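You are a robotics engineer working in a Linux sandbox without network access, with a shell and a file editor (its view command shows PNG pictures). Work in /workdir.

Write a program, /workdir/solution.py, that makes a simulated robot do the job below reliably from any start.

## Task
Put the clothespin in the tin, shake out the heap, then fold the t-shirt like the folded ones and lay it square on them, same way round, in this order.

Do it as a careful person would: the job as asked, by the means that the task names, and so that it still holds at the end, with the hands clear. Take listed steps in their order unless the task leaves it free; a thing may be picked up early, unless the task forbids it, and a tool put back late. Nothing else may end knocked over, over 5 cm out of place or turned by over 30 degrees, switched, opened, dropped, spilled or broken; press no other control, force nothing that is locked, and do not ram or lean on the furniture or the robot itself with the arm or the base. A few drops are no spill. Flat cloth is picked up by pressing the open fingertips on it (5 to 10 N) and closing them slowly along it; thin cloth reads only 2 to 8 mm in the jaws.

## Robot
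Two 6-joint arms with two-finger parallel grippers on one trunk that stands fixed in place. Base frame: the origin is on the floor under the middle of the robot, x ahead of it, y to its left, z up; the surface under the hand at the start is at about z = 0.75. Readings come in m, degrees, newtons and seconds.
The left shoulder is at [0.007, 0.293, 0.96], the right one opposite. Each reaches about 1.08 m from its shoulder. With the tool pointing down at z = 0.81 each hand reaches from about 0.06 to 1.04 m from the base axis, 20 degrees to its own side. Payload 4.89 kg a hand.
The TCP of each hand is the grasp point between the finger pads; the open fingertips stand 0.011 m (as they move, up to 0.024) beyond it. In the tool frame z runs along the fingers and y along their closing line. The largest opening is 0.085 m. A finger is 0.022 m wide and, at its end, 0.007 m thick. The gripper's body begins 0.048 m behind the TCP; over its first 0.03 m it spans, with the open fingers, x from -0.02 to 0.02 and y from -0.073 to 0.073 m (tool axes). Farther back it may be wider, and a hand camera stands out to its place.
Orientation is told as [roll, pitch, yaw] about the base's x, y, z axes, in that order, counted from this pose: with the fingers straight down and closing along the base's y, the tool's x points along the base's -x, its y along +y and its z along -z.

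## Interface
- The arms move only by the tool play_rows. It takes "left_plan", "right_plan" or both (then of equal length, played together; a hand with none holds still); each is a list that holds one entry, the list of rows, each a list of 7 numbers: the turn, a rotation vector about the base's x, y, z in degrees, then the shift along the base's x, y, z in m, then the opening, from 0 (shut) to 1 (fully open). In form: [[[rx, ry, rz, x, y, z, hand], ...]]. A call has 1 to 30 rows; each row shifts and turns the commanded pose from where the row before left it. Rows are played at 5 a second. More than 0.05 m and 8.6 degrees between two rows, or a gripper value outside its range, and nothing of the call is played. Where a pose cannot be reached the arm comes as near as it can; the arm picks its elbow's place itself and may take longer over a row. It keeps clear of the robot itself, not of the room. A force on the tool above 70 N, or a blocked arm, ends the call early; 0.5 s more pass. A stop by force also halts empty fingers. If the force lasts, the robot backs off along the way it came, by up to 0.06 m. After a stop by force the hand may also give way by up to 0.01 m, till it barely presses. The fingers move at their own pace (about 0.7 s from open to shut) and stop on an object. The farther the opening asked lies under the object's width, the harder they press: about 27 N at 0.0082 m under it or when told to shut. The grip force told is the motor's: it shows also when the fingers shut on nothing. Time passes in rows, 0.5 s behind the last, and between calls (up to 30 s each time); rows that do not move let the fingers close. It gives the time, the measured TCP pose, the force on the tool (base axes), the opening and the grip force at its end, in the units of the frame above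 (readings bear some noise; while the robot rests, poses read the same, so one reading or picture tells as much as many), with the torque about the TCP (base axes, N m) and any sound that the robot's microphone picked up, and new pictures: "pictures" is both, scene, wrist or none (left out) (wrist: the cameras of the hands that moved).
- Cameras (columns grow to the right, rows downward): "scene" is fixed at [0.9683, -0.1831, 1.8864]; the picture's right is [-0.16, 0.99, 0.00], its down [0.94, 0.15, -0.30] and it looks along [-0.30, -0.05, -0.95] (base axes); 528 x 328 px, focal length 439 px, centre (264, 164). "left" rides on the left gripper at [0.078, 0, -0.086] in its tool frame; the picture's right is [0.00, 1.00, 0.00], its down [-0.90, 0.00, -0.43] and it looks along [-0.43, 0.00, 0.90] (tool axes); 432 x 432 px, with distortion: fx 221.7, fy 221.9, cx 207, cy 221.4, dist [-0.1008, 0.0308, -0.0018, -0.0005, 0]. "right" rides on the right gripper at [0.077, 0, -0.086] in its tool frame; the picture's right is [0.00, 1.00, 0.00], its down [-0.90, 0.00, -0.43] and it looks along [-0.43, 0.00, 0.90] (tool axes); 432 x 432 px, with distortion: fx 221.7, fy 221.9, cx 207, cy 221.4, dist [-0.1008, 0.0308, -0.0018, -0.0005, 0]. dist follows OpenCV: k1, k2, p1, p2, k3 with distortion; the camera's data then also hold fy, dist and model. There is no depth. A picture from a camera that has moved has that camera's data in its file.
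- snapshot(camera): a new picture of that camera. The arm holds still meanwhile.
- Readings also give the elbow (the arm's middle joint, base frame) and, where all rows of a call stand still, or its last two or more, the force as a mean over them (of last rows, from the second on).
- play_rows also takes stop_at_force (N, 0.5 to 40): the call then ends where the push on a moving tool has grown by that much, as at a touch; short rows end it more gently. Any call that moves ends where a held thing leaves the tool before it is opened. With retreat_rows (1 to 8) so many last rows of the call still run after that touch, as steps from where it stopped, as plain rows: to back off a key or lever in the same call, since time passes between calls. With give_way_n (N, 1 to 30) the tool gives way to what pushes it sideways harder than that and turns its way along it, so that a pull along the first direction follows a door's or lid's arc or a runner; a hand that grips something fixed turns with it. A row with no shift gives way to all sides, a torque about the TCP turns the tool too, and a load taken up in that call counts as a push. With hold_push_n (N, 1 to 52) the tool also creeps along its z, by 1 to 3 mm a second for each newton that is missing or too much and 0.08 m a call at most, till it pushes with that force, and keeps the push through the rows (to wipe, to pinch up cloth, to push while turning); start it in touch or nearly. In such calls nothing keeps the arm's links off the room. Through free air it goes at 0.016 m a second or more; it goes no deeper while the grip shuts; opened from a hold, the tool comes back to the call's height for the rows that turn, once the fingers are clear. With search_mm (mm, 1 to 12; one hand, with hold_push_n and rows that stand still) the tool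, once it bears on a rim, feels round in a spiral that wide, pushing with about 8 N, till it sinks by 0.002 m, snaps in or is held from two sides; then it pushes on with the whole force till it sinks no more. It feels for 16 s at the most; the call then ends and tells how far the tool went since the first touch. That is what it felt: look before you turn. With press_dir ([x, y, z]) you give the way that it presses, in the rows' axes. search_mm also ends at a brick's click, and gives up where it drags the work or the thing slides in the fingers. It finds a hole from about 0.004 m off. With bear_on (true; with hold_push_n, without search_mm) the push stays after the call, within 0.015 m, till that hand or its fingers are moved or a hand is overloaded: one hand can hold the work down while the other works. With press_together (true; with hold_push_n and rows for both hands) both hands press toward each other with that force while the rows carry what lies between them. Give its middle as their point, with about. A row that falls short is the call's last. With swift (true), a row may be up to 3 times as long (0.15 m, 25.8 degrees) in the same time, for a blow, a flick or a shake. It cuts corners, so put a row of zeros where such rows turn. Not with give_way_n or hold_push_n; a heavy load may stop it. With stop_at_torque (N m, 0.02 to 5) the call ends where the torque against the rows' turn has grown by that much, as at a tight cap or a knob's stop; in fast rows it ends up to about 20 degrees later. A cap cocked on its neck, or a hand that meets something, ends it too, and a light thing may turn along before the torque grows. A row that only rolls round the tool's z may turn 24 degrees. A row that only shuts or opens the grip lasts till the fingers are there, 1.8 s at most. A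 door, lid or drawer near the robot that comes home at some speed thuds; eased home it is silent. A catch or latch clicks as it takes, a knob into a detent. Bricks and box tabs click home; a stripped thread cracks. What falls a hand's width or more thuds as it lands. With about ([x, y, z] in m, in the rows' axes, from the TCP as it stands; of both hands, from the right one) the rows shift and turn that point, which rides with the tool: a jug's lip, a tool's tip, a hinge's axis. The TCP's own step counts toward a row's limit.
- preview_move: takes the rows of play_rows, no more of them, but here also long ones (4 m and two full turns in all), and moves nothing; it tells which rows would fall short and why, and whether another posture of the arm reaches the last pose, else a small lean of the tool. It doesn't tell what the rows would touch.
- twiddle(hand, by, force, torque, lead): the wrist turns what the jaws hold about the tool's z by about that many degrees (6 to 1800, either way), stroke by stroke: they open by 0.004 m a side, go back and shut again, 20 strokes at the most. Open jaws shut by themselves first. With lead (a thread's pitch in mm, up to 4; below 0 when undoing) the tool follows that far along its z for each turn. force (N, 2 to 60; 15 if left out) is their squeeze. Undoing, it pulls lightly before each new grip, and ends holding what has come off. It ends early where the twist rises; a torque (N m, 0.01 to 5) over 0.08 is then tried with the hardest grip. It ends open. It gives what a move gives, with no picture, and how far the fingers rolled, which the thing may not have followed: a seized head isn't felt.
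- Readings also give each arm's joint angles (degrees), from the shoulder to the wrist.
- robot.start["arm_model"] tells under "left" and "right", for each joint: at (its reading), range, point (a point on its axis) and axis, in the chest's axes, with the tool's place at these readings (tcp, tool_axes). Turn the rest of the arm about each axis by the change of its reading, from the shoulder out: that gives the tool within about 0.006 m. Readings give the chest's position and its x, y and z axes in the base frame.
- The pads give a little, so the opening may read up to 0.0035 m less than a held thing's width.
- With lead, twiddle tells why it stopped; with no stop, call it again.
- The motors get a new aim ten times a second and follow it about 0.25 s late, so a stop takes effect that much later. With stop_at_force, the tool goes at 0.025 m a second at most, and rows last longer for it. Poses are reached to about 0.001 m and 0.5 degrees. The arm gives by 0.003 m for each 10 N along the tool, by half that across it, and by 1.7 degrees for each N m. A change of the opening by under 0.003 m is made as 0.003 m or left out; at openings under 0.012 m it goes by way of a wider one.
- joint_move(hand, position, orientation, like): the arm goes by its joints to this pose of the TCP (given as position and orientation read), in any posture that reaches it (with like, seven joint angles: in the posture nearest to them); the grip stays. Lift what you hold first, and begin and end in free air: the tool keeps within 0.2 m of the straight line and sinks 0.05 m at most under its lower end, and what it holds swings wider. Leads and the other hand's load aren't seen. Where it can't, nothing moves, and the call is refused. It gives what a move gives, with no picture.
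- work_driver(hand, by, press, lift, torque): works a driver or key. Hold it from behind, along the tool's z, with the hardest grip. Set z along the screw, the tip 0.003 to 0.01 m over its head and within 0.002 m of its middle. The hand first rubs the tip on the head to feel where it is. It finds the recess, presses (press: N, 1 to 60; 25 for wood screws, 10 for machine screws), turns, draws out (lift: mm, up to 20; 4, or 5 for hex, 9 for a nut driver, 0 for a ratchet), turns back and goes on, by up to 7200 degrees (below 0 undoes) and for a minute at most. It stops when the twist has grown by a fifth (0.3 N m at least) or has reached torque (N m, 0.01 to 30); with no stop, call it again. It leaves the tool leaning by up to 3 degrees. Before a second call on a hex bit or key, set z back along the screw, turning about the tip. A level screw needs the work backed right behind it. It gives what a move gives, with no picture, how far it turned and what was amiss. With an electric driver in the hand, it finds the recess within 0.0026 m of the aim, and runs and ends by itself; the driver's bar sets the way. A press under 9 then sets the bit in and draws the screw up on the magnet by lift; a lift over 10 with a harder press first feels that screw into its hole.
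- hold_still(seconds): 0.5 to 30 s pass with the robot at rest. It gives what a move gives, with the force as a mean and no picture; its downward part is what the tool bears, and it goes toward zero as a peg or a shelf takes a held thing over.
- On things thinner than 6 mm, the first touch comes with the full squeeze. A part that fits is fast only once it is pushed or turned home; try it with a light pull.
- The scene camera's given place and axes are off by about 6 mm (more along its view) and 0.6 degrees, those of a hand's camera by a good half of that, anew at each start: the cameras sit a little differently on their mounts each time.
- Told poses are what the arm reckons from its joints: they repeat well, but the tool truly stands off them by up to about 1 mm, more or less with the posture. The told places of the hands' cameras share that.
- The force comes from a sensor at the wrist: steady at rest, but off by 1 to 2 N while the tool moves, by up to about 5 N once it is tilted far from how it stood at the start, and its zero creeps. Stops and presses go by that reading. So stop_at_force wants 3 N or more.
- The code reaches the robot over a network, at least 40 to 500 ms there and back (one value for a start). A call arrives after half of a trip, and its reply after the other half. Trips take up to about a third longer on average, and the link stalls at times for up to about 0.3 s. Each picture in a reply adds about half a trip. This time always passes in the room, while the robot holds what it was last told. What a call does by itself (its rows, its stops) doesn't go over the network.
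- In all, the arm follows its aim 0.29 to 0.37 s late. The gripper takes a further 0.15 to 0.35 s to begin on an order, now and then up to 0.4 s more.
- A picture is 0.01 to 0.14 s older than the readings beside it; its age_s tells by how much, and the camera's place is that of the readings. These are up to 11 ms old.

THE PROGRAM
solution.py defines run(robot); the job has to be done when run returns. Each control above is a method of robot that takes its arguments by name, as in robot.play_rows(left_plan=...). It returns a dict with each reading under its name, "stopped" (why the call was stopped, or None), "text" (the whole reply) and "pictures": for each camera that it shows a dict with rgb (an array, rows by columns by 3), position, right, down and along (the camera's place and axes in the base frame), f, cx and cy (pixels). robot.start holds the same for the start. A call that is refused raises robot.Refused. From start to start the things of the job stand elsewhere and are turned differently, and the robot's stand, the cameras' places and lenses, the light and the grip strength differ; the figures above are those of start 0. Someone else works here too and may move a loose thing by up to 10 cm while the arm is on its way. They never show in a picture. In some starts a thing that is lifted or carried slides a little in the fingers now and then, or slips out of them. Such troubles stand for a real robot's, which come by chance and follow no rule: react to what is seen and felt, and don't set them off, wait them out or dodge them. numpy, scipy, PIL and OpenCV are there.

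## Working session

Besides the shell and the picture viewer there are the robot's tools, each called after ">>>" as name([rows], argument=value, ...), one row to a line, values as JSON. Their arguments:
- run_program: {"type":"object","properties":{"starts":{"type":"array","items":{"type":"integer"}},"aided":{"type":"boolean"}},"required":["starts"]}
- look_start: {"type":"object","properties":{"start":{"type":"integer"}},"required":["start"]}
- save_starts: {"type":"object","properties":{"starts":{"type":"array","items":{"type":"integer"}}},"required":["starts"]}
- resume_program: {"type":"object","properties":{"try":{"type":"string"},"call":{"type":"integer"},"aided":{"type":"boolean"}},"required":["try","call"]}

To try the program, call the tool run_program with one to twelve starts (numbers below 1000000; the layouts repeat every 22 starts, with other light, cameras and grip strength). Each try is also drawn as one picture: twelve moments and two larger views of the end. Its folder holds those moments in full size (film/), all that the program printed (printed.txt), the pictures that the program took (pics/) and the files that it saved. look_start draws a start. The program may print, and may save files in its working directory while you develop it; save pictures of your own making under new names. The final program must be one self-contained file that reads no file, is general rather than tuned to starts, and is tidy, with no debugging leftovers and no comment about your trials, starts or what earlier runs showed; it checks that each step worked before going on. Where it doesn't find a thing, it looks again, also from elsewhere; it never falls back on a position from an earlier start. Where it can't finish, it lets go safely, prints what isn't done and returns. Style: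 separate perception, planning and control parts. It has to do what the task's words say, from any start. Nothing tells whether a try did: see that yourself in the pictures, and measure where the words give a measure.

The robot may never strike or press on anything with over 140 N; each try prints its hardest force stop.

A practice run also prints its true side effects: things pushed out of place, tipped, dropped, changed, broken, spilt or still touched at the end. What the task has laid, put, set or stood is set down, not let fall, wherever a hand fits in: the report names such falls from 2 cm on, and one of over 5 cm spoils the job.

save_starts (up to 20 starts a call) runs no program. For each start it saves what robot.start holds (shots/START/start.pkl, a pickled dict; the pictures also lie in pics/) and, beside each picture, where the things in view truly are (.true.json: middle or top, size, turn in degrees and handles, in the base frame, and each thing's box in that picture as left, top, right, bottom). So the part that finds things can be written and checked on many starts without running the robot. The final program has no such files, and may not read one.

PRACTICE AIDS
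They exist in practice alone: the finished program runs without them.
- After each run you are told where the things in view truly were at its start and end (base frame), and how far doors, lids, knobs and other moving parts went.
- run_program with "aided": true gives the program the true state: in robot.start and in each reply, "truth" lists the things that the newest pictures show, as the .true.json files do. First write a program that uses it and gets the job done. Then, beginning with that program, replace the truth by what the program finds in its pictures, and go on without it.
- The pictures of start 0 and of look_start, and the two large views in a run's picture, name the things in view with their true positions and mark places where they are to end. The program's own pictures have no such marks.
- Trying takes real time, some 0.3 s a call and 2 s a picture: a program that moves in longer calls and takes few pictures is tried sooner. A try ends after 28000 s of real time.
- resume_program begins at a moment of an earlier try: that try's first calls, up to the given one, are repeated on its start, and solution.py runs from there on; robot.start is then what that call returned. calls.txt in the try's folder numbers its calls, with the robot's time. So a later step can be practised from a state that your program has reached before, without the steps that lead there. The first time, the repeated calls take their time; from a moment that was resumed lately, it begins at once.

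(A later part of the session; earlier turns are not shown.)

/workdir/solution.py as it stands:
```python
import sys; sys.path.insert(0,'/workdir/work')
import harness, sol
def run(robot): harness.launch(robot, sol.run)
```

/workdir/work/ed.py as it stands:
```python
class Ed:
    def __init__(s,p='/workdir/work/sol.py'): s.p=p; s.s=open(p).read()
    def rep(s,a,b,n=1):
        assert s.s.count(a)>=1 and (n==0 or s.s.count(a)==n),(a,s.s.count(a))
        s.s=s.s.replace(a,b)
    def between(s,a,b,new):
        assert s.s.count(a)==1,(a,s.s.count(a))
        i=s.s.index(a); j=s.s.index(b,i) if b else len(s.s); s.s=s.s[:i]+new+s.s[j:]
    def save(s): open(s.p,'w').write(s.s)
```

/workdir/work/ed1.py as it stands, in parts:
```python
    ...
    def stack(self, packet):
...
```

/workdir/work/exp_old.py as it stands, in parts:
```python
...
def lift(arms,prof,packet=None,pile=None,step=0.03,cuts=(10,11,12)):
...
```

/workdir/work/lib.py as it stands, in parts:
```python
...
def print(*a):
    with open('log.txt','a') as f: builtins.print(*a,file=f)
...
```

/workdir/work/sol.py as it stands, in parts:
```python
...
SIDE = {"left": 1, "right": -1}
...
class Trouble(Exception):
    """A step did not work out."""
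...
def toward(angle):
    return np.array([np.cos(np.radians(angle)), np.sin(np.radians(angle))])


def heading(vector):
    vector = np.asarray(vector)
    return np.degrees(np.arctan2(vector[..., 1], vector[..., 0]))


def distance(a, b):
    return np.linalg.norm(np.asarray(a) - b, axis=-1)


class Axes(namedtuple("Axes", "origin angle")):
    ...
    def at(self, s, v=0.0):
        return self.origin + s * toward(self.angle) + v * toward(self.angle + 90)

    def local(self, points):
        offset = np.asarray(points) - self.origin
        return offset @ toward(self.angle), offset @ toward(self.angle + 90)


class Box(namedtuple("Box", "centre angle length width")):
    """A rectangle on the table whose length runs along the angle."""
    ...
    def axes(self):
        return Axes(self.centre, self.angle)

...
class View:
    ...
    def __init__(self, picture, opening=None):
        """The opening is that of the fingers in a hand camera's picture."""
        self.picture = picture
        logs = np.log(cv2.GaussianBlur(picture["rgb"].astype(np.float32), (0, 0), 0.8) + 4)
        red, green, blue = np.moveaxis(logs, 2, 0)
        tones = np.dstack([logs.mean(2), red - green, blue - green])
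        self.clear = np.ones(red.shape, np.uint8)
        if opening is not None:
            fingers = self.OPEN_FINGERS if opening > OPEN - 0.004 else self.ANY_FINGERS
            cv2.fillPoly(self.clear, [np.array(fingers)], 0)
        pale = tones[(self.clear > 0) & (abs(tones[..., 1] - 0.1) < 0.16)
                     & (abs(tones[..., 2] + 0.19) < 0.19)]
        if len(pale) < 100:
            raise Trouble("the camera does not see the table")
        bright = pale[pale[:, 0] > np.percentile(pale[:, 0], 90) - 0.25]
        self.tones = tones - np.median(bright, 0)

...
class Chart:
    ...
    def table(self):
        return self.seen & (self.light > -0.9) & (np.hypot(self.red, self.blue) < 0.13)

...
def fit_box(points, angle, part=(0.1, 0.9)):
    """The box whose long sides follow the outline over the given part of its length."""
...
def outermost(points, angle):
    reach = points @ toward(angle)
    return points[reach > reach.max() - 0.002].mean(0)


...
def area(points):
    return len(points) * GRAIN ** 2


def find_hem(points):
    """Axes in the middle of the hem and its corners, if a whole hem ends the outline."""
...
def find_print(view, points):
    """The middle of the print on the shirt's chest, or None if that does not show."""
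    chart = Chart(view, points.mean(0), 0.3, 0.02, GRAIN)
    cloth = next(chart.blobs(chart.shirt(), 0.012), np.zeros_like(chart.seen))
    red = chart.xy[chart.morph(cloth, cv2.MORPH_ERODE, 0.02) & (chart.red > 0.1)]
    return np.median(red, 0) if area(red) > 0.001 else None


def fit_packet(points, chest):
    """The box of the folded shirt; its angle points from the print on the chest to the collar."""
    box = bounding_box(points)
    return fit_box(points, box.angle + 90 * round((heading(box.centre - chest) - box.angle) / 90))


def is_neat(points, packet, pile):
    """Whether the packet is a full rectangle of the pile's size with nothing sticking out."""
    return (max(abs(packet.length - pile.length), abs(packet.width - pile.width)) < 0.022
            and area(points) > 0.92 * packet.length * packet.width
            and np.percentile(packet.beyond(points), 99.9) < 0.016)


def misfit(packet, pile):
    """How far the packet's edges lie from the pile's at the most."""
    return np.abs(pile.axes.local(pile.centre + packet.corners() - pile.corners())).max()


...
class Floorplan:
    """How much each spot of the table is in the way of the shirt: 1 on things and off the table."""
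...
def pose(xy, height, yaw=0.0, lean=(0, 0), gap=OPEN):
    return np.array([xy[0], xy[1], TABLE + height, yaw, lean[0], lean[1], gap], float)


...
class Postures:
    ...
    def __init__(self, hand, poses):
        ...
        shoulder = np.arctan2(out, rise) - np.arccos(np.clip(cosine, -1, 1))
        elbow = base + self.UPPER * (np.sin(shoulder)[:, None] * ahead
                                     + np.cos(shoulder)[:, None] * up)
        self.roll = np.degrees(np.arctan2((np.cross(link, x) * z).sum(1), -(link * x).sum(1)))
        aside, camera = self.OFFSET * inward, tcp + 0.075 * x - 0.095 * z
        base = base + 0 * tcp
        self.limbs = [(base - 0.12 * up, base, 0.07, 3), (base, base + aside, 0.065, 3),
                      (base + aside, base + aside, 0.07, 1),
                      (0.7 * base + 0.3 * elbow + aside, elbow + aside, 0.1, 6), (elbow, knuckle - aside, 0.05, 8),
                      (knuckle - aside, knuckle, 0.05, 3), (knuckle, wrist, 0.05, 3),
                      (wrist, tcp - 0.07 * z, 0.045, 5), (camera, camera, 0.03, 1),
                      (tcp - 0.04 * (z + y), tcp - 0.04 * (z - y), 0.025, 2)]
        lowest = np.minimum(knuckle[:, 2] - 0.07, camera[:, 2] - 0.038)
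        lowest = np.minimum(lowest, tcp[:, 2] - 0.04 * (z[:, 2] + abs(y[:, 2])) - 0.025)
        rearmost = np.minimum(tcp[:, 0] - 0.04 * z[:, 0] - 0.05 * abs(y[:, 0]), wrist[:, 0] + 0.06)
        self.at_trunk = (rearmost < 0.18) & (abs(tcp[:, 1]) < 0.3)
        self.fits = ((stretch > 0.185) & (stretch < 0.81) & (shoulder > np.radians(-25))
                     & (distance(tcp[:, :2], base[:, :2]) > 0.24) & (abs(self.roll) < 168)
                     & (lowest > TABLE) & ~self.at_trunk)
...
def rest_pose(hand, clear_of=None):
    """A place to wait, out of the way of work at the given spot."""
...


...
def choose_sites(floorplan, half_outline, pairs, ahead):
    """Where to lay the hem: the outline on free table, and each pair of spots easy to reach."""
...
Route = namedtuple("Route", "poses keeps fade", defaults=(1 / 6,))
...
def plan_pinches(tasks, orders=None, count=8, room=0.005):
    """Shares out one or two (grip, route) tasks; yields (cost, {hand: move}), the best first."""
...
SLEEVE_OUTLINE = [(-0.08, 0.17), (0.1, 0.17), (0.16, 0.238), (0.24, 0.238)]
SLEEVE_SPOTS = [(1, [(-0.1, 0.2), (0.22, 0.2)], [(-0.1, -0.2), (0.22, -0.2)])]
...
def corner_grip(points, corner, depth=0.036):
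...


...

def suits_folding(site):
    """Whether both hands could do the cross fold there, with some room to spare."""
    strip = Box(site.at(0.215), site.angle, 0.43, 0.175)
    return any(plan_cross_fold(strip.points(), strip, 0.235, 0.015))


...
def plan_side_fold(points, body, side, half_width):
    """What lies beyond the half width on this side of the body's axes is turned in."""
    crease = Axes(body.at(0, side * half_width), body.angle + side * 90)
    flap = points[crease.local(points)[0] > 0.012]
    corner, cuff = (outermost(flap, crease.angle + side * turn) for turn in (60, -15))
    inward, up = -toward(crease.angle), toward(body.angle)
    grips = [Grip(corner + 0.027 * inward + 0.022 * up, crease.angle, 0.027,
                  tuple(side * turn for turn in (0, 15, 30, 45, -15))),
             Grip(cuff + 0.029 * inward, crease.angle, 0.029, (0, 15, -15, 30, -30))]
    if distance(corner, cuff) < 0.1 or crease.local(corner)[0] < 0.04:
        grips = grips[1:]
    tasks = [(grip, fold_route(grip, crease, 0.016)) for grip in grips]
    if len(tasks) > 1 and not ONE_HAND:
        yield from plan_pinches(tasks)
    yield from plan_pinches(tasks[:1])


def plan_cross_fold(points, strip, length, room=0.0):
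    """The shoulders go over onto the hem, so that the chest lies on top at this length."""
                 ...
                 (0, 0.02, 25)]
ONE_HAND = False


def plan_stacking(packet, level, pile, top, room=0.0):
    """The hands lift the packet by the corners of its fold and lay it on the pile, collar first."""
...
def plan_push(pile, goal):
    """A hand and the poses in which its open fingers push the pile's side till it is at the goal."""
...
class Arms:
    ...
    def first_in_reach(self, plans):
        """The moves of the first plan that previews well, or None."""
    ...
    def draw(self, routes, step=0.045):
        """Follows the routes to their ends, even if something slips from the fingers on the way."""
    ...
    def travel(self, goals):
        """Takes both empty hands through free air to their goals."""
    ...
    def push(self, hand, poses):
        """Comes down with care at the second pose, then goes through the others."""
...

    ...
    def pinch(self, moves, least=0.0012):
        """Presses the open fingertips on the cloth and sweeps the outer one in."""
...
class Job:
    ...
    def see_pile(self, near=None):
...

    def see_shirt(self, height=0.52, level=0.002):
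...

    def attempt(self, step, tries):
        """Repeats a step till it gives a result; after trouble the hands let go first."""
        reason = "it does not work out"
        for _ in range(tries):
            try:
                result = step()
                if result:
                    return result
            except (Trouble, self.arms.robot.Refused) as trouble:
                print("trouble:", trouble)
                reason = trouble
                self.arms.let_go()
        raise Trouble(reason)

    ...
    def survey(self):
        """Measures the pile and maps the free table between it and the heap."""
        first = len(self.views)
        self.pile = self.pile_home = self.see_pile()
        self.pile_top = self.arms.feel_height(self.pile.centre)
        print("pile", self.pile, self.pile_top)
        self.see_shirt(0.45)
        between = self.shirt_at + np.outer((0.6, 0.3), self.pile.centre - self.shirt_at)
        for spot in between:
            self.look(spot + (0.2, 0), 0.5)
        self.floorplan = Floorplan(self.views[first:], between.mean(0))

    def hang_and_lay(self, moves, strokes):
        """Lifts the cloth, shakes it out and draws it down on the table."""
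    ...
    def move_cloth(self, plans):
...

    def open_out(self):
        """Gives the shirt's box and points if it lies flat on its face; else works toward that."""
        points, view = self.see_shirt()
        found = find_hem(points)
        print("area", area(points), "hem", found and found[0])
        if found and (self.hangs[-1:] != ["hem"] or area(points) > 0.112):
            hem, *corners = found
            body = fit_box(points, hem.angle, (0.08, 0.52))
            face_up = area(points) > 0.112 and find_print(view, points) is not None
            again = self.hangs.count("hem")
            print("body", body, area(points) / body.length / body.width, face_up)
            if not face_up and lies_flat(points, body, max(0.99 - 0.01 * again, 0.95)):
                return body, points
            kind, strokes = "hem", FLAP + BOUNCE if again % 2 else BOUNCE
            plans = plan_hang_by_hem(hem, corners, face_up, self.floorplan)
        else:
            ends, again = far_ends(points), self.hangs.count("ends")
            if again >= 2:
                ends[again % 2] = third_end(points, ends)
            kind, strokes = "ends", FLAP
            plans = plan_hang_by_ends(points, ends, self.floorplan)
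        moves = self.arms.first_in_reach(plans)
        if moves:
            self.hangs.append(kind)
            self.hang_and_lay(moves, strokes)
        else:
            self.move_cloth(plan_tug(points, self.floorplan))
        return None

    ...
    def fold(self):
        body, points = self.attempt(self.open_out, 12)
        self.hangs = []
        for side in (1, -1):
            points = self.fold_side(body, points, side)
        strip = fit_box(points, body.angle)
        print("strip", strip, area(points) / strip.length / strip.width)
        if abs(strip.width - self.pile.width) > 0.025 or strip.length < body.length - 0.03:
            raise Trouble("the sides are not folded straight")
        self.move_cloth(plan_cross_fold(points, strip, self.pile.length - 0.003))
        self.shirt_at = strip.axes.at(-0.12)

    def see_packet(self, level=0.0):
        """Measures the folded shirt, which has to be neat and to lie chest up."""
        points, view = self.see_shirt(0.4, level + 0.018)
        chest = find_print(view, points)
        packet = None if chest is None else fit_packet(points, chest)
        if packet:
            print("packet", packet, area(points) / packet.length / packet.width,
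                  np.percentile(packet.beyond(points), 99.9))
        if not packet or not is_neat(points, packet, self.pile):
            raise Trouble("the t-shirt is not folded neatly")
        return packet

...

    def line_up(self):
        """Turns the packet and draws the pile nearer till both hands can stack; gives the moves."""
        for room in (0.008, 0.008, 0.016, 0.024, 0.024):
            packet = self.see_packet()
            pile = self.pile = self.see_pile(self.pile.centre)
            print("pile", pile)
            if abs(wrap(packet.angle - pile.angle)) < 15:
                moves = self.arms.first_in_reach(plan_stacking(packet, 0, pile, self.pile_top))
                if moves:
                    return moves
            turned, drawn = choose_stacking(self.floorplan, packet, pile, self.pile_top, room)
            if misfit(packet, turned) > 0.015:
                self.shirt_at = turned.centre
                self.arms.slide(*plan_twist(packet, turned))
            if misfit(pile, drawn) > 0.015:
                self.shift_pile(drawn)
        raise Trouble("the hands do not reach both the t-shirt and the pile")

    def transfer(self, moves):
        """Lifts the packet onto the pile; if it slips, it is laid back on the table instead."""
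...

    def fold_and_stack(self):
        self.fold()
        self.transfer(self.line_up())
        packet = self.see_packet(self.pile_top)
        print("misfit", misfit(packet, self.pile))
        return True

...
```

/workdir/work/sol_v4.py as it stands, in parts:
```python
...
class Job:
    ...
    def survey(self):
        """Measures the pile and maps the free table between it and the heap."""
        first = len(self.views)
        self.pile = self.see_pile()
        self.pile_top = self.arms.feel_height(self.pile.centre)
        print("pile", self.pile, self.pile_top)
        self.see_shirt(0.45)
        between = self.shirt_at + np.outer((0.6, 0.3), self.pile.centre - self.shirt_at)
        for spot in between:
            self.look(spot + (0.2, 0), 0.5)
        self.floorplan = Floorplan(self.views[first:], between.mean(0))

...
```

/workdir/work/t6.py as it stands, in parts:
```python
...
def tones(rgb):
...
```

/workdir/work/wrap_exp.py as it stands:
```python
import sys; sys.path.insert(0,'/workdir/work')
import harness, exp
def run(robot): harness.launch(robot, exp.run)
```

```bash
cd /workdir && tail -60 runs/041_start174/log.txt | cut -c1-260; ls runs/041_start174
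```

```text
      T blue t-shirt [[0.452, 0.138, 0.754], [0.413, 0.334, 0.769], [0.66, 0.52, 0.751], [0.726, 0.205, 0.754]] neck [0.82, 0.397, 0.752] open 0.82 top 0.787 box [[0.808, 0.231, 0.76], [0.707, 0.549, 0.751], [0.386, 0.379, 0.755], [0.452, 0.138, 0.754]]
#106 194.2 w11 n3 draw<pinch<move_cloth L [0.695, 0.529, 0.777] [0, 0, 14] F[0.0, 0.9, 5.3] o0.0036 
      T blue t-shirt [[0.452, 0.138, 0.754], [0.414, 0.333, 0.769], [0.659, 0.509, 0.751], [0.726, 0.205, 0.754]] neck [0.82, 0.397, 0.752] open 0.82 top 0.787 box [[0.808, 0.231, 0.76], [0.721, 0.54, 0.751], [0.386, 0.379, 0.755], [0.452, 0.138, 0.754]]
#107 197.1 w24 n10 draw<move_cloth<fold_side L [0.734, 0.375, 0.788] [30, 0, 14] F[0.1, 0.9, -0.6] o0.0036 
      T blue t-shirt [[0.452, 0.138, 0.754], [0.419, 0.327, 0.766], [0.707, 0.412, 0.77], [0.726, 0.205, 0.754]] neck [0.82, 0.397, 0.752] open 0.72 top 0.787 box [[0.808, 0.231, 0.76], [0.819, 0.452, 0.752], [0.387, 0.378, 0.759], [0.452, 0.138, 0.754]]
#108 199.3 w14 n6 draw<move_cloth<fold_side L [0.741, 0.347, 0.885] [30, 0, 14] F[0.4, 0.7, -0.6] o0.0324 
      T blue t-shirt [[0.452, 0.138, 0.754], [0.419, 0.327, 0.766], [0.705, 0.409, 0.776], [0.726, 0.205, 0.754]] neck [0.82, 0.397, 0.752] open 0.72 top 0.787 box [[0.808, 0.231, 0.76], [0.819, 0.452, 0.752], [0.387, 0.378, 0.759], [0.452, 0.138, 0.754]]
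#109 preview w2.1 every row is in reach
#110 201.7 w3 n5 travel<look<look L [0.69, 0.329, 1.175] [0, 7, 0] F[0.5, -0.1, -0.2] o0.0852 R [0.52, -0.3, 1.06] [0, 0, 0] F[0.2, -0.1, 0.1] o0.0852 
#111 snapshot {'camera': 'left'} view<look<look<locate
  * bulge 0.013444005310705026
#112 preview w2.4 every row is in reach
#113 preview w1.4 every row is in reach
#114 208.8 w8 n17 travel<pinch<move_cloth L [0.468, 0.149, 0.852] [0, 0, 14] F[0.4, 0.4, 0.7] o0.0425 R [0.778, 0.204, 0.853] [0, 20, -166] F[0.5, 0.0, -0.1] o0.0444 
#115 snapshot {'camera': 'left'} view<pinch<move_cloth
#116 snapshot {'camera': 'right'} view<pinch<move_cloth
#117 211.5 w6 n4 draw<pinch<move_cloth L [0.468, 0.15, 0.774] [0, 0, 15] F[-1.7, -0.5, 6.3] o0.0427 R [0.779, 0.204, 0.776] [0, 20, -166] F[0.7, -0.4, 4.0] o0.0444 
      T blue t-shirt [[0.452, 0.137, 0.757], [0.419, 0.327, 0.766], [0.705, 0.409, 0.776], [0.726, 0.205, 0.754]] neck [0.82, 0.397, 0.752] open 0.72 top 0.785 box [[0.793, 0.21, 0.758], [0.819, 0.452, 0.752], [0.387, 0.378, 0.759], [0.452, 0.137, 0.757]]
#118 213.3 w13 n3 draw<pinch<move_cloth L [0.463, 0.17, 0.776] [0, 0, 15] F[0.6, -2.1, 5.5] o0.0029 R [0.772, 0.225, 0.778] [0, 20, -166] F[1.2, -0.9, 3.7] o0.0031 
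      T blue t-shirt [[0.442, 0.161, 0.759], [0.42, 0.324, 0.766], [0.704, 0.408, 0.776], [0.728, 0.205, 0.756]] neck [0.819, 0.395, 0.752] open 0.7 top 0.784 box [[0.808, 0.23, 0.758], [0.801, 0.463, 0.755], [0.386, 0.375, 0.758], [0.439, 0.158, 0.757]]
#119 215.6 w21 n6 draw<move_cloth<fold_side L [0.44, 0.258, 0.786] [-30, 0, 14] F[0.1, -0.5, 0.8] o0.0029 R [0.738, 0.344, 0.786] [-8, 31, -168] F[0.7, -0.5, 0.7] o0.0031 
      T blue t-shirt [[0.421, 0.242, 0.771], [0.42, 0.325, 0.766], [0.704, 0.409, 0.776], [0.729, 0.307, 0.771]] neck [0.82, 0.396, 0.752] open 0.53 top 0.784 box [[0.827, 0.313, 0.76], [0.801, 0.463, 0.755], [0.386, 0.375, 0.758], [0.432, 0.197, 0.752]]
#120 217.8 w14 n6 draw<move_cloth<fold_side L [0.432, 0.288, 0.886] [-30, 0, 15] F[-0.1, -0.1, 0.1] o0.0295 R [0.729, 0.371, 0.884] [-16, 36, -170] F[1.2, 0.3, -0.4] o0.0324 
      T blue t-shirt [[0.42, 0.253, 0.771], [0.42, 0.325, 0.766], [0.702, 0.407, 0.777], [0.717, 0.31, 0.769]] neck [0.82, 0.397, 0.752] open 0.53 top 0.786 box [[0.829, 0.315, 0.76], [0.801, 0.463, 0.755], [0.387, 0.375, 0.758], [0.432, 0.197, 0.752]]
#121 preview w2.0 every row is in reach
#122 222.6 w7 n17 travel<look<look L [0.683, 0.305, 1.175] [0, 7, 0] F[-0.3, 0.2, 0.1] o0.0852 R [0.52, -0.3, 1.06] [0, 0, 0] F[0.7, 0.3, 0.1] o0.0852 
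#123 snapshot {'camera': 'left'} view<look<look<locate
  * bulge 0.007667166551409532
  * strip Box(centre=array([0.614, 0.344]), angle=np.float64(13.7548493024403), length=np.float64(0.43584267494264983), width=np.float64(0.1917406824578896)) 0.96226135834419
#124 preview w1.1 every row is in reach
#125 preview w0.7 every row is in reach
#126 227.1 w3 n9 travel<pinch<move_cloth L [0.809, 0.448, 0.853] [0, 0, -76] F[-0.5, -0.1, 0.8] o0.0444 R [0.821, 0.304, 0.855] [0, 42, -121] F[0.6, 0.8, -0.2] o0.0439 
#127 snapshot {'camera': 'left'} view<pinch<move_cloth
#128 snapshot {'camera': 'right'} view<pinch<move_cloth
#129 229.8 w5 n4 draw<pinch<move_cloth L [0.808, 0.448, 0.776] [0, 0, -76] F[-0.2, -0.3, 3.7] o0.0449 R [0.82, 0.304, 0.778] [0, 42, -121] F[0.5, 0.4, 2.7] o0.0439 
      T blue t-shirt [[0.42, 0.253, 0.771], [0.42, 0.325, 0.766], [0.702, 0.407, 0.777], [0.717, 0.31, 0.769]] neck [0.82, 0.397, 0.752] open 0.53 top 0.787 box [[0.832, 0.32, 0.752], [0.793, 0.467, 0.753], [0.387, 0.375, 0.758], [0.432, 0.197, 0.752]]
#130 231.4 w11 n3 draw<pinch<move_cloth L [0.787, 0.444, 0.778] [0, 0, -76] F[1.2, -0.4, 4.8] o0.0024 R [0.802, 0.313, 0.778] [0, 42, -121] F[1.9, 0.1, 3.6] o0.0019 
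      T blue t-shirt [[0.42, 0.254, 0.771], [0.42, 0.325, 0.766], [0.702, 0.407, 0.777], [0.719, 0.308, 0.769]] neck [0.803, 0.402, 0.762] open 0.52 top 0.787 box [[0.825, 0.335, 0.754], [0.785, 0.467, 0.751], [0.387, 0.375, 0.759], [0.432, 0.197, 0.752]]
#131 236.6 w34 n21 draw<move_cloth<fold L [0.37, 0.338, 0.796] [7, 7, -76] F[-0.1, 0.0, 0.8] o0.0024 R [0.394, 0.226, 0.793] [22, -21, -36] F[1.1, -0.7, 0.0] o0.0019 
      T blue t-shirt [[0.421, 0.257, 0.767], [0.417, 0.323, 0.757], [0.51, 0.341, 0.755], [0.536, 0.198, 0.756]] neck [0.381, 0.301, 0.769] open 0.29 top 0.791 box [[0.603, 0.244, 0.781], [0.553, 0.441, 0.77], [0.368, 0.361, 0.768], [0.432, 0.196, 0.752]]
#132 238.7 w12 n6 draw<move_cloth<fold L [0.338, 0.332, 0.895] [11, 6, -76] F[0.9, 2.2, -0.1] o0.0312 R [0.364, 0.219, 0.892] [22, -21, -35] F[0.3, -2.6, -0.4] o0.0307 
      T blue t-shirt [[0.421, 0.257, 0.767], [0.418, 0.323, 0.758], [0.51, 0.341, 0.755], [0.536, 0.197, 0.756]] neck [0.373, 0.294, 0.752] open 0.3 top 0.789 box [[0.604, 0.243, 0.78], [0.555, 0.442, 0.767], [0.36, 0.351, 0.764], [0.432, 0.196, 0.752]]
#133 preview w1.0 every row is in reach
#134 241.8 w2 n9 travel<look<look L [0.564, 0.315, 1.055] [0, 7, 0] F[-0.8, -0.6, -0.5] o0.0847 R [0.52, -0.299, 1.06] [0, 0, 0] F[0.7, -0.1, -0.2] o0.0847 
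#135 snapshot {'camera': 'left'} view<look<look<locate
  * packet Box(centre=array([0.482, 0.302]), angle=np.float64(-164.02163351233884), length=np.float64(0.2223164945940782), width=np.float64(0.20732195463734945)) 0.9593394254955497 0.01959551604321423
  * trouble: the t-shirt is not folded neatly
#136 243.9 w1 n3 let_go<run L [0.566, 0.315, 1.067] [0, 7, 0] F[-0.6, -0.1, -0.4] o0.0403 R [0.521, -0.3, 1.072] [0, 0, 0] F[0.6, 0.3, -0.4] o0.0401 
Traceback (most recent call last):
  File "/workdir/work/harness.py", line 41, in launch
    try: fn(p)
         ~~^^^
  File "/workdir/work/sol.py", line 1425, in run
    job.attempt(job.fold_and_stack, 1)
    ~~~~~~~~~~~^^^^^^^^^^^^^^^^^^^^^^^
  File "/workdir/work/sol.py", line 1226, in attempt
    raise Trouble(reason)
sol.Trouble: the t-shirt is not folded neatly

END Fri Dec 25 21:03:29 2026 wall 828
calls.txt
film
film.png
log.txt
pics
printed.txt
sol_copy.txt
solution.py
```

```bash
cd /workdir && for s in 176 179 184; do echo == $s; grep -A200 'strip' runs/041_start$s/log.txt | grep '^  \*\|transfer\|T blue\|T folded' | sed 's/np.float64//g; s/array//g; s/\(\.[0-9][0-9][0-9]\)[0-9]*/\1/g; s/T blue t-shirt .* neck/neck/' | cut -c1-230 | grep -B3 -A9 'pinch<transfer' | tail -22; done
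```

```text
== 176
      T folded t-shirt [0.679, -0.405, 0.781] -82.0
  * packet Box(centre=([ 0.725, -0.156]), angle=(2.255), length=(0.219), width=(0.193)) 0.952 0.004
  * pile Box(centre=([ 0.678, -0.407]), angle=(8.937), length=(0.230), width=(0.193))
#143 200.2 w4 n7 travel<pinch<transfer L [0.621, -0.09, 0.854] [0, 0, -88] F[1.0, -1.0, 0.3] o0.052 R [0.627, -0.233, 0.854] [0, 0, 92] F[-0.5, 0.1, 0.0] o0.049 
#144 snapshot {'camera': 'left'} view<pinch<transfer
#145 snapshot {'camera': 'right'} view<pinch<transfer
#146 202.4 w12 n4 draw<pinch<transfer L [0.623, -0.088, 0.778] [1, 0, -88] F[0.6, -0.2, 8.8] o0.050 R [0.628, -0.232, 0.777] [-1, 0, 92] F[0.5, -1.4, 7.4] o0.050 
      neck [0.833, -0.163, 0.752] open 0.28 top 0.792 box [[0.829, -0.233, 0.771], [0.798, -0.068, 0.767], [0.615, -0.084, 0.766], [0.622, -0.259, 0.755]]
#147 204.8 w21 n3 draw<pinch<transfer L [0.648, -0.088, 0.782] [0, 0, -88] F[-1.1, -1.1, 5.6] o0.006 R [0.654, -0.231, 0.782] [0, 0, 92] F[-0.1, 0.6, 5.0] o0.006 
      neck [0.838, -0.16, 0.752] open 0.26 top 0.79 box [[0.844, -0.224, 0.768], [0.803, -0.064, 0.766], [0.662, -0.054, 0.755], [0.654, -0.258, 0.757]]
#148 209.3 w31 n19 carry<transfer<fold_and_stack L [0.757, -0.236, 1.042] [18, -14, -85] F[1.9, -1.4, -1.3] o0.006 R [0.778, -0.384, 1.043] [-8, 0, 97] F[-0.8, 0.2, 0.0] o0.006 
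      neck [0.789, -0.303, 0.836] open 0.1 top 1.049 box [[0.853, -0.25, 0.886], [0.758, -0.223, 0.977], [0.777, -0.407, 0.994], [0.817, -0.399, 0.903]]
#149 213.0 w29 n15 draw<transfer<fold_and_stack L [0.577, -0.349, 0.834] [25, 0, -81] F[2.9, -1.2, -1.6] o0.006 R [0.599, -0.492, 0.833] [-25, 0, 99] F[-0.5, 0.4, -0.5] o0.006 
      neck [0.783, -0.39, 0.793] open 0.28 top 0.836 box [[0.802, -0.484, 0.79], [0.753, -0.296, 0.805], [0.58, -0.334, 0.821], [0.612, -0.518, 0.81]]
#150 214.8 w10 n6 draw<transfer<fold_and_stack L [0.547, -0.355, 0.931] [25, 0, -81] F[2.5, -1.2, -2.3] o0.037 R [0.568, -0.496, 0.932] [-25, 0, 99] F[-0.8, 0.5, -0.7] o0.038 
      neck [0.781, -0.389, 0.793] open 0.29 top 0.827 box [[0.801, -0.484, 0.789], [0.751, -0.295, 0.804], [0.569, -0.339, 0.811], [0.598, -0.52, 0.801]]
  * packet Box(centre=([ 0.682, -0.412]), angle=(12.328), length=(0.208), width=(0.193)) 0.990 0.005
  * misfit 0.020
== 179
      T folded t-shirt [0.339, -0.187, 0.781] -76.0
  * packet Box(centre=([0.377, 0.082]), angle=(11.228), length=(0.219), width=(0.175)) 0.963 0.007
  * pile Box(centre=([ 0.336, -0.185]), angle=(14.189), length=(0.231), width=(0.194))
#139 215.4 w3 n7 travel<pinch<transfer L [0.266, 0.128, 0.856] [0, -10, -79] F[-0.3, 0.0, -0.5] o0.050 R [0.291, 0.001, 0.854] [0, 0, 102] F[0.0, 0.0, 0.8] o0.052 
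#140 snapshot {'camera': 'left'} view<pinch<transfer
#141 snapshot {'camera': 'right'} view<pinch<transfer
#142 218.4 w11 n4 draw<pinch<transfer L [0.266, 0.128, 0.778] [1, -10, -79] F[0.1, 0.8, 6.0] o0.051 R [0.291, 0.001, 0.778] [0, 0, 101] F[0.7, 0.6, 10.2] o0.050 
      neck [0.488, 0.097, 0.752] open 0.27 top 0.796 box [[0.489, 0.024, 0.757], [0.468, 0.183, 0.753], [0.264, 0.148, 0.757], [0.287, -0.022, 0.763]]
#143 219.8 w13 n3 draw<pinch<transfer L [0.29, 0.133, 0.782] [0, -10, -79] F[-2.2, -1.3, 7.0] o0.005 R [0.315, 0.006, 0.782] [0, 0, 101] F[-2.0, -1.0, 6.4] o0.006 
      neck [0.492, 0.091, 0.752] open 0.25 top 0.796 box [[0.49, 0.019, 0.757], [0.47, 0.183, 0.753], [0.28, 0.155, 0.752], [0.315, -0.022, 0.751]]
#144 224.5 w39 n19 carry<transfer<fold_and_stack L [0.409, -0.013, 1.043] [8, -10, -78] F[-0.1, 0.2, -1.2] o0.005 R [0.438, -0.139, 1.044] [-8, 0, 103] F[-0.8, 0.3, 1.1] o0.006 
      neck [0.477, -0.093, 0.816] open 0.11 top 1.043 box [[0.509, -0.167, 0.846], [0.466, 0.01, 0.818], [0.4, 0.007, 1.013], [0.449, -0.169, 0.913]]
#145 228.1 w41 n14 draw<transfer<fold_and_stack L [0.236, -0.142, 0.834] [11, -6, -76] F[0.2, -0.1, 0.0] o0.004 R [0.272, -0.265, 0.836] [1, 6, 104] F[0.6, 0.1, 1.5] o0.006 
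      neck [0.461, -0.187, 0.782] open 0.3 top 0.836 box [[0.457, -0.274, 0.788], [0.442, -0.073, 0.793], [0.228, -0.121, 0.804], [0.275, -0.293, 0.801]]
#146 230.6 w18 n8 draw<transfer<fold_and_stack L [0.218, -0.151, 0.935] [-14, 2, -76] F[-0.5, 0.0, -0.1] o0.038 R [0.252, -0.274, 0.932] [21, -7, 103] F[1.3, -1.6, -0.9] o0.038 
      neck [0.461, -0.187, 0.781] open 0.31 top 0.828 box [[0.458, -0.273, 0.786], [0.441, -0.072, 0.788], [0.224, -0.122, 0.796], [0.253, -0.292, 0.821]]
  * packet Box(centre=([ 0.346, -0.188]), angle=(8.711), length=(0.226), width=(0.194)) 0.974 0.003
  * misfit 0.021
== 184
      neck [0.722, -0.181, 0.753] open 0.28 top 0.797 box [[0.737, -0.251, 0.773], [0.691, -0.121, 0.762], [0.497, -0.147, 0.771], [0.533, -0.327, 0.759]]
  * packet Box(centre=([ 0.619, -0.207]), angle=(9.285), length=(0.219), width=(0.189)) 0.952 0.007
  * pile Box(centre=([ 0.55 , -0.512]), angle=(8.219), length=(0.230), width=(0.192))
#148 247.0 w3 n7 travel<pinch<transfer L [0.51, -0.136, 0.857] [0, 28, 79] F[0.1, 0.4, 1.2] o0.050 R [0.532, -0.291, 0.855] [0, 0, 99] F[0.2, 0.8, -0.5] o0.050 
#149 snapshot {'camera': 'left'} view<pinch<transfer
#150 snapshot {'camera': 'right'} view<pinch<transfer
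#151 250.1 w6 n4 draw<pinch<transfer L [0.511, -0.136, 0.78] [0, 28, 79] F[0.1, 0.2, 9.1] o0.050 R [0.533, -0.292, 0.778] [-1, 0, 99] F[0.6, 0.7, 8.2] o0.052 
      neck [0.719, -0.181, 0.754] open 0.28 top 0.787 box [[0.734, -0.254, 0.773], [0.69, -0.121, 0.763], [0.505, -0.132, 0.757], [0.534, -0.327, 0.759]]
#152 252.5 w17 n3 draw<pinch<transfer L [0.537, -0.138, 0.783] [0, 28, 79] F[0.1, 0.1, 3.7] o0.006 R [0.556, -0.288, 0.782] [0, 0, 99] F[-2.4, 0.0, 8.3] o0.008 
      neck [0.725, -0.186, 0.754] open 0.27 top 0.788 box [[0.739, -0.261, 0.771], [0.699, -0.124, 0.764], [0.523, -0.143, 0.753], [0.551, -0.321, 0.751]]
#153 257.9 w36 n21 carry<transfer<fold_and_stack L [0.641, -0.32, 1.04] [-8, 25, 77] F[-0.1, 0.5, 0.2] o0.006 R [0.66, -0.469, 1.042] [-8, 0, 99] F[0.3, 0.9, -0.5] o0.008 
      neck [0.687, -0.386, 0.833] open 0.1 top 1.042 box [[0.729, -0.469, 0.844], [0.718, -0.34, 0.861], [0.636, -0.313, 0.995], [0.657, -0.502, 1.0]]
#154 262.2 w28 n16 draw<transfer<fold_and_stack L [0.452, -0.445, 0.833] [-25, 19, 74] F[0.9, 0.6, 0.5] o0.006 R [0.47, -0.594, 0.834] [-25, 0, 98] F[0.5, -0.1, 0.3] o0.007 
      neck [0.655, -0.488, 0.807] open 0.27 top 0.832 box [[0.668, -0.584, 0.82], [0.636, -0.414, 0.794], [0.455, -0.447, 0.824], [0.479, -0.628, 0.81]]
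#155 264.5 w13 n6 draw<transfer<fold_and_stack L [0.422, -0.45, 0.93] [-25, 19, 74] F[0.2, 0.9, 0.2] o0.038 R [0.44, -0.599, 0.931] [-25, 0, 98] F[0.3, 0.0, -0.1] o0.037 
      neck [0.656, -0.489, 0.803] open 0.28 top 0.828 box [[0.67, -0.583, 0.817], [0.636, -0.414, 0.794], [0.439, -0.454, 0.817], [0.47, -0.627, 0.809]]
  * packet Box(centre=([ 0.558, -0.514]), angle=(6.509), length=(0.222), width=(0.187)) 0.963 0.006
  * misfit 0.014
```

```bash
cd /workdir/work && cp sol.py sol_v5.py && cat > e1.py <<'EOF'
from ed import Ed
e=Ed()
e.between('        pale = tones[(self.clear','        bright = pale','''        pale = ((self.clear > 0) & (abs(tones[..., 1] - 0.1) < 0.16)
                & (abs(tones[..., 2] + 0.19) < 0.19))
        pale = tones[pale if pale.sum() > 100 else self.clear > 0]
''')
e.between('def is_neat(','def misfit(','''def untidiness(points, packet, pile):
    """The packet's worst flaw in size, fullness or what sticks out; 1 is the most a neat one has."""
    return max(abs(packet.length - pile.length) / 0.024, abs(packet.width - pile.width) / 0.024,
               (1 - area(points) / packet.length / packet.width) / 0.08,
               np.percentile(packet.beyond(points), 99.9) / 0.014)


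''')
e.rep('''                      (0.7 * base + 0.3 * elbow + aside, elbow + aside, 0.1, 6), (elbow, knuckle - aside, 0.05, 8),
''','''                      (0.7 * base + 0.3 * elbow + aside, elbow + aside, 0.1, 6),
                      (elbow, knuckle - aside, 0.05, 8),
''')
e.rep('''    if len(tasks) > 1 and not ONE_HAND:''','''    if len(tasks) > 1:''')
e.rep('''ONE_HAND = False
''','')
e.rep('''def suits_folding(site):''','''def plan_take_off(points, pile, top, floorplan):
    """One hand lifts the shirt off the pile by a corner and draws it out on the free table."""
    goal = next(choose_sites(floorplan, SLEEVE_OUTLINE, SLEEVE_SPOTS, 0)).at(0.08)
    way = toward(heading(goal - pile.centre))
    for turn in (45, -45, 0, 135, -135, 90, -90, 180):
        grip = corner_grip(points, outermost(points, pile.angle + turn))
        beyond = pile.beyond(grip.point)
        if not -0.005 < beyond < 0.06:
            grip = grip._replace(thickness=0.004 + top * (beyond < 0))
            stations = ((grip.point, 0.12), (grip.point, 0.42), (goal - 0.05 * way, 0.42),
                        (goal - 0.05 * way, 0.3), (goal + 0.12 * way, 0.03))
            poses = [pose(spot, height, grip.heading, gap=0) for spot, height in stations]
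            yield from plan_pinches([(grip, Route(np.array(poses), np.ones(5)))], count=3)


def suits_folding(site):''')
e.rep('''            except (Trouble, self.arms.robot.Refused) as trouble:''','''            except (Trouble, ValueError, self.arms.robot.Refused) as trouble:''')
e.rep('''        self.pile = self.pile_home = self.see_pile()
''','''        self.pile = self.see_pile()
''')
e.rep('''        self.floorplan = Floorplan(self.views[first:], between.mean(0))
''','''        self.floorplan = Floorplan(self.views[first:], between.mean(0))
        return True
''')
e.rep('''        points, view = self.see_shirt()
        found = find_hem(points)
''','''        points, view = self.see_shirt(level=self.level() + 0.002)
        if (self.pile.beyond(points) < 0).mean() > 0.1:
            self.move_cloth(plan_take_off(points, self.pile, self.pile_top, self.floorplan))
            return None
        found = find_hem(points)
''')
e.between('    def see_packet(self, level=0.0):','    def line_up(self):','''    def level(self):
        """The height of what the shirt lies on."""
        return self.pile_top if self.pile.beyond(self.shirt_at) < 0 else 0.0

    def see_packet(self):
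        """The box of the folded shirt and its untidiness; it has to lie chest up, fit to lift."""
        points, view = self.see_shirt(0.4, self.level() + 0.018)
        chest = find_print(view, points)
        if chest is not None:
            packet = fit_packet(points, chest)
            flaw = untidiness(points, packet, self.pile)
            print("packet", packet, area(points) / packet.length / packet.width,
                  np.percentile(packet.beyond(points), 99.9), flaw)
            if flaw < 1.7:
                return packet, flaw
        raise Trouble("the t-shirt is not folded neatly")

    def shift_pile(self, goal):
        """Pushes the pile to the goal, with the shirt if that lies on it, and finds it again."""
        self.pile_home = self.pile_home or self.pile
        loaded, offset = self.level() > 0, self.pile.centre - self.shirt_at
        self.arms.push(*plan_push(self.pile, goal))
        if loaded:
            self.shirt_at = goal.centre
            self.see_shirt(0.4, self.pile_top + 0.018)
            self.pile = self.pile._replace(centre=self.shirt_at + offset)
        else:
            self.pile = self.see_pile(goal.centre)

    def restore_pile(self):
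        """Pushes the pile back if it was drawn nearer; tells whether it is in its place."""
        def away():
            return self.pile_home and distance(self.pile.centre, self.pile_home.centre) > 0.035

        if away():
            self.shift_pile(self.pile_home)
        return not away()

''')
e.rep('''            packet = self.see_packet()
            pile = self.pile''','''            packet, _ = self.see_packet()
            pile = self.pile''')
e.between('    def fold_and_stack(self):',None,'''    def stack(self):
        """Lays the packet on the pile, and lifts it again till it lies there square and neat."""
        if not self.level():
            self.transfer(self.line_up())
        for allowed in (0.8, 0.9, 1):
            packet, flaw = self.see_packet()
            print("misfit", misfit(packet, self.pile))
            if max(flaw, misfit(packet, self.pile) / 0.024) < allowed:
                return True
            if allowed < 1 and self.level():
                moves = self.arms.first_in_reach(
                    plan_stacking(packet, self.pile_top, self.pile, self.pile_top))
                if moves:
                    self.transfer(moves)
        raise Trouble("the t-shirt does not lie neatly on the pile")

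    def fold_and_stack(self):
        self.restore_pile()
        self.fold()
        return self.attempt(self.stack, 2)

    def withdraw(self):
        self.arms.travel({hand: rest_pose(hand) for hand in SIDE})
        return True


def run(robot):
    job = Job(robot)

    def done(name, step, tries):
        try:
            return job.attempt(step, tries)
        except (Trouble, robot.Refused) as trouble:
            print(f"Not done: {name} ({trouble}).")
            return False

    shirt = "shaking out, folding and stacking the t-shirt"
    if not done("putting the clothespin in the tin", job.put_peg_in_tin, 6):
        print(f"Not done: {shirt}.")
    elif done(shirt, job.survey, 3):
        done(shirt, job.fold_and_stack, 5)
        done("pushing the pile back to its place", job.restore_pile, 3)
    done("taking the hands clear", job.withdraw, 2)
''')
e.rep("plan_cross_fold(points, strip, self.pile.length - 0.003)","plan_cross_fold(points, strip, self.pile.length + 0.004)")
e.save()
EOF
python3 e1.py && python3 -c "import sol" && echo '{}' > variants.txt
cat >> exp.py <<'EOF'
def base(job,pile,at,top=0.041):
    job.pile=Box(np.array(pile[:2]),pile[2],0.229,0.191); job.pile_top=top; job.shirt_at=np.array(at)
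def cross(job,angle,arc=0.75,step=0.035,shape=1.0,lean=30):
    def fr(grip,crease,landing):
        radius, along = crease.local(grip.point)
        shares = np.linspace(0, 1, 7)[1:]
        poses = [pose(crease.at(radius * np.cos(np.pi * t), along),
                  0.004 + (landing - 0.004) * t + arc * radius * np.sin(np.pi * t**shape),
                  grip.heading, lean * t * toward(crease.angle), 0) for t in shares]
        return Route(np.array(poses), 1 - 2 * shares)
    sol.fold_route=fr
    points,_=job.see_shirt(level=0.008); strip=fit_box(points,angle); sol.print('strip',strip)
    moves=job.arms.first_in_reach(plan_cross_fold(points,strip,0.233))
    job.arms.pinch(moves)
    job.arms.draw({h:m.carry for h,m in moves.items()},step)
    job.arms.draw({h:m.leave for h,m in moves.items()})
    job.shirt_at=strip.axes.at(-0.12); job.see_packet()
EOF
cat > queue.txt <<'EOF'
(base(job,(0.5,-0.2,0),(0.614,0.344)),cross(job,13.7,0.4))
(base(job,(0.5,-0.2,0),(0.614,0.344)),cross(job,13.7,0.25))
(base(job,(0.5,-0.2,0),(0.614,0.344)),cross(job,13.7,0.55))
(base(job,(0.5,-0.2,0),(0.614,0.344)),cross(job,13.7,0.75,0.049))
EOF
cp wrap_exp.py ../solution.py; grep -n '^12[0-4]\b' ../runs/041_start174/calls.txt | cut -c1-120
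```

```text
120:120 217.8 s play_rows
121:121 218.1 s preview_move
122:122 222.6 s play_rows
123:123 222.9 s snapshot
124:124 223.6 s preview_move
```

>>> resume_program(try="041_start174", call=122, aided=true)

```text
start 174: the program ran to its end; ended at 243 s after 15 calls; force stops 0; side effects: none; picture: runs/042_start174/film.png
truly, at the start (base frame, m): clothespin middle [0.441, 0.399, 0.758], turned -19.0 degrees; peg tin top [0.664, 0.12, 0.754], turned -93.0 degrees; blue t-shirt middle [0.402, 0.773, 0.782], its own corners (two of the hem, then the upper outer ends) [[0.413, 0.695, 0.751], [0.399, 0.766, 0.751], [0.495, 0.831, 0.751], [0.33, 0.712, 0.751]], the middle of its top edge [0.417, 0.859, 0.755], 21% lying open; folded t-shirt middle [0.447, 0.009, 0.781], turned -83.0 degrees; folded t-shirt middle [0.449, 0.004, 0.76], turned -86.0 degrees; tin middle [0.664, 0.12, 0.767], turned -93.0 degrees; rose stem middle [0.73, 0.67, 0.752], turned 0.0 degrees; rose stem middle [0.73, 0.705, 0.752], turned 2.0 degrees; pencil middle [0.7, 0.76, 0.754], turned -2.0 degrees; sponge middle [0.62, 0.85, 0.766]; paper square middle [0.82, 0.56, 0.751], its own corners [[0.767, 0.606, 0.75], [0.774, 0.507, 0.751], [0.873, 0.513, 0.75], [0.867, 0.613, 0.751]], 100% lying open
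truly, at the end (base frame, m): clothespin middle [0.661, 0.122, 0.762], turned -93.0 degrees; peg tin top [0.664, 0.12, 0.754], turned -93.0 degrees; blue t-shirt middle [0.494, 0.312, 0.765], its own corners (two of the hem, then the upper outer ends) [[0.409, 0.255, 0.767], [0.406, 0.324, 0.762], [0.511, 0.34, 0.755], [0.546, 0.253, 0.766]], the middle of its top edge [0.386, 0.299, 0.773], 28% lying open; tin middle [0.664, 0.12, 0.767], turned -93.0 degrees; folded t-shirt middle [0.447, 0.009, 0.781], turned -83.0 degrees; folded t-shirt middle [0.449, 0.004, 0.76], turned -86.0 degrees; glue bottle middle [0.88, -0.345, 0.827], turned -128.0 degrees; wide three-petal cone middle [0.832, 0.096, 0.768], its own corners [[0.797, 0.13, 0.766], [0.805, 0.057, 0.759], [0.823, 0.057, 0.78], [0.858, 0.102, 0.753]], 49% lying open
```

>>> resume_program(try="041_start174", call=122)

```text
start 174: the program ran to its end; ended at 244 s after 15 calls; force stops 0; side effects: none; picture: runs/043_start174/film.png
truly, at the start (base frame, m): clothespin middle [0.441, 0.399, 0.758], turned -19.0 degrees; peg tin top [0.664, 0.12, 0.754], turned -93.0 degrees; blue t-shirt middle [0.402, 0.773, 0.782], its own corners (two of the hem, then the upper outer ends) [[0.413, 0.695, 0.751], [0.399, 0.766, 0.751], [0.495, 0.831, 0.751], [0.33, 0.712, 0.751]], the middle of its top edge [0.417, 0.859, 0.755], 21% lying open; folded t-shirt middle [0.447, 0.009, 0.781], turned -83.0 degrees; folded t-shirt middle [0.449, 0.004, 0.76], turned -86.0 degrees; tin middle [0.664, 0.12, 0.767], turned -93.0 degrees; rose stem middle [0.73, 0.67, 0.752], turned 0.0 degrees; rose stem middle [0.73, 0.705, 0.752], turned 2.0 degrees; pencil middle [0.7, 0.76, 0.754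], turned -2.0 degrees; sponge middle [0.62, 0.85, 0.766]; paper square middle [0.82, 0.56, 0.751], its own corners [[0.767, 0.606, 0.75], [0.774, 0.507, 0.751], [0.873, 0.513, 0.75], [0.867, 0.613, 0.751]], 100% lying open
truly, at the end (base frame, m): clothespin middle [0.661, 0.122, 0.762], turned -93.0 degrees; peg tin top [0.664, 0.12, 0.754], turned -93.0 degrees; blue t-shirt middle [0.486, 0.304, 0.765], its own corners (two of the hem, then the upper outer ends) [[0.387, 0.262, 0.77], [0.393, 0.33, 0.758], [0.511, 0.327, 0.761], [0.538, 0.249, 0.765]], the middle of its top edge [0.391, 0.293, 0.775], 28% lying open; tin middle [0.664, 0.12, 0.767], turned -93.0 degrees; folded t-shirt middle [0.447, 0.009, 0.781], turned -83.0 degrees; folded t-shirt middle [0.449, 0.004, 0.76], turned -86.0 degrees; glue bottle middle [0.88, -0.345, 0.827], turned -128.0 degrees; wide three-petal cone middle [0.832, 0.096, 0.768], its own corners [[0.797, 0.13, 0.766], [0.805, 0.057, 0.759], [0.823, 0.057, 0.78], [0.858, 0.102, 0.753]], 49% lying open
```

>>> resume_program(try="041_start174", call=122)

```text
start 174: the program ran to its end; ended at 245 s after 15 calls; force stops 0; side effects: none; picture: runs/044_start174/film.png
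truly, at the start (base frame, m): clothespin middle [0.441, 0.399, 0.758], turned -19.0 degrees; peg tin top [0.664, 0.12, 0.754], turned -93.0 degrees; blue t-shirt middle [0.402, 0.773, 0.782], its own corners (two of the hem, then the upper outer ends) [[0.413, 0.695, 0.751], [0.399, 0.766, 0.751], [0.495, 0.831, 0.751], [0.33, 0.712, 0.751]], the middle of its top edge [0.417, 0.859, 0.755], 21% lying open; folded t-shirt middle [0.447, 0.009, 0.781], turned -83.0 degrees; folded t-shirt middle [0.449, 0.004, 0.76], turned -86.0 degrees; tin middle [0.664, 0.12, 0.767], turned -93.0 degrees; rose stem middle [0.73, 0.67, 0.752], turned 0.0 degrees; rose stem middle [0.73, 0.705, 0.752], turned 2.0 degrees; pencil middle [0.7, 0.76, 0.754], turned -2.0 degrees; sponge middle [0.62, 0.85, 0.766]; paper square middle [0.82, 0.56, 0.751], its own corners [[0.767, 0.606, 0.75], [0.774, 0.507, 0.751], [0.873, 0.513, 0.75], [0.867, 0.613, 0.751]], 100% lying open
truly, at the end (base frame, m): clothespin middle [0.661, 0.122, 0.762], turned -93.0 degrees; peg tin top [0.664, 0.12, 0.754], turned -93.0 degrees; blue t-shirt middle [0.492, 0.309, 0.764], its own corners (two of the hem, then the upper outer ends) [[0.419, 0.258, 0.766], [0.414, 0.326, 0.761], [0.491, 0.351, 0.757], [0.549, 0.224, 0.763]], the middle of its top edge [0.37, 0.292, 0.752], 30% lying open; tin middle [0.664, 0.12, 0.767], turned -93.0 degrees; folded t-shirt middle [0.447, 0.009, 0.781], turned -83.0 degrees; folded t-shirt middle [0.449, 0.004, 0.76], turned -86.0 degrees; glue bottle middle [0.88, -0.345, 0.827], turned -128.0 degrees; wide three-petal cone middle [0.832, 0.096, 0.768], its own corners [[0.797, 0.13, 0.766], [0.805, 0.057, 0.759], [0.823, 0.057, 0.78], [0.858, 0.102, 0.753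]], 49% lying open
```

>>> resume_program(try="041_start174", call=122)

```text
start 174: the program ran to its end; ended at 244 s after 15 calls; force stops 0; side effects: none; picture: runs/045_start174/film.png
truly, at the start (base frame, m): clothespin middle [0.441, 0.399, 0.758], turned -19.0 degrees; peg tin top [0.664, 0.12, 0.754], turned -93.0 degrees; blue t-shirt middle [0.402, 0.773, 0.782], its own corners (two of the hem, then the upper outer ends) [[0.413, 0.695, 0.751], [0.399, 0.766, 0.751], [0.495, 0.831, 0.751], [0.33, 0.712, 0.751]], the middle of its top edge [0.417, 0.859, 0.755], 21% lying open; folded t-shirt middle [0.447, 0.009, 0.781], turned -83.0 degrees; folded t-shirt middle [0.449, 0.004, 0.76], turned -86.0 degrees; tin middle [0.664, 0.12, 0.767], turned -93.0 degrees; rose stem middle [0.73, 0.67, 0.752], turned 0.0 degrees; rose stem middle [0.73, 0.705, 0.752], turned 2.0 degrees; pencil middle [0.7, 0.76, 0.754], turned -2.0 degrees; sponge middle [0.62, 0.85, 0.766]; paper square middle [0.82, 0.56, 0.751], its own corners [[0.767, 0.606, 0.75], [0.774, 0.507, 0.751], [0.873, 0.513, 0.75], [0.867, 0.613, 0.751]], 100% lying open
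truly, at the end (base frame, m): clothespin middle [0.661, 0.122, 0.762], turned -93.0 degrees; peg tin top [0.664, 0.12, 0.754], turned -93.0 degrees; blue t-shirt middle [0.493, 0.307, 0.763], its own corners (two of the hem, then the upper outer ends) [[0.422, 0.263, 0.76], [0.419, 0.326, 0.761], [0.506, 0.34, 0.755], [0.532, 0.204, 0.762]], the middle of its top edge [0.371, 0.282, 0.752], 31% lying open; tin middle [0.664, 0.12, 0.767], turned -93.0 degrees; folded t-shirt middle [0.447, 0.009, 0.781], turned -83.0 degrees; folded t-shirt middle [0.449, 0.004, 0.76], turned -86.0 degrees; glue bottle middle [0.88, -0.345, 0.827], turned -128.0 degrees; wide three-petal cone middle [0.832, 0.096, 0.768], its own corners [[0.797, 0.13, 0.766], [0.805, 0.057, 0.759], [0.823, 0.057, 0.78], [0.858, 0.102, 0.753]], 49% lying open
```

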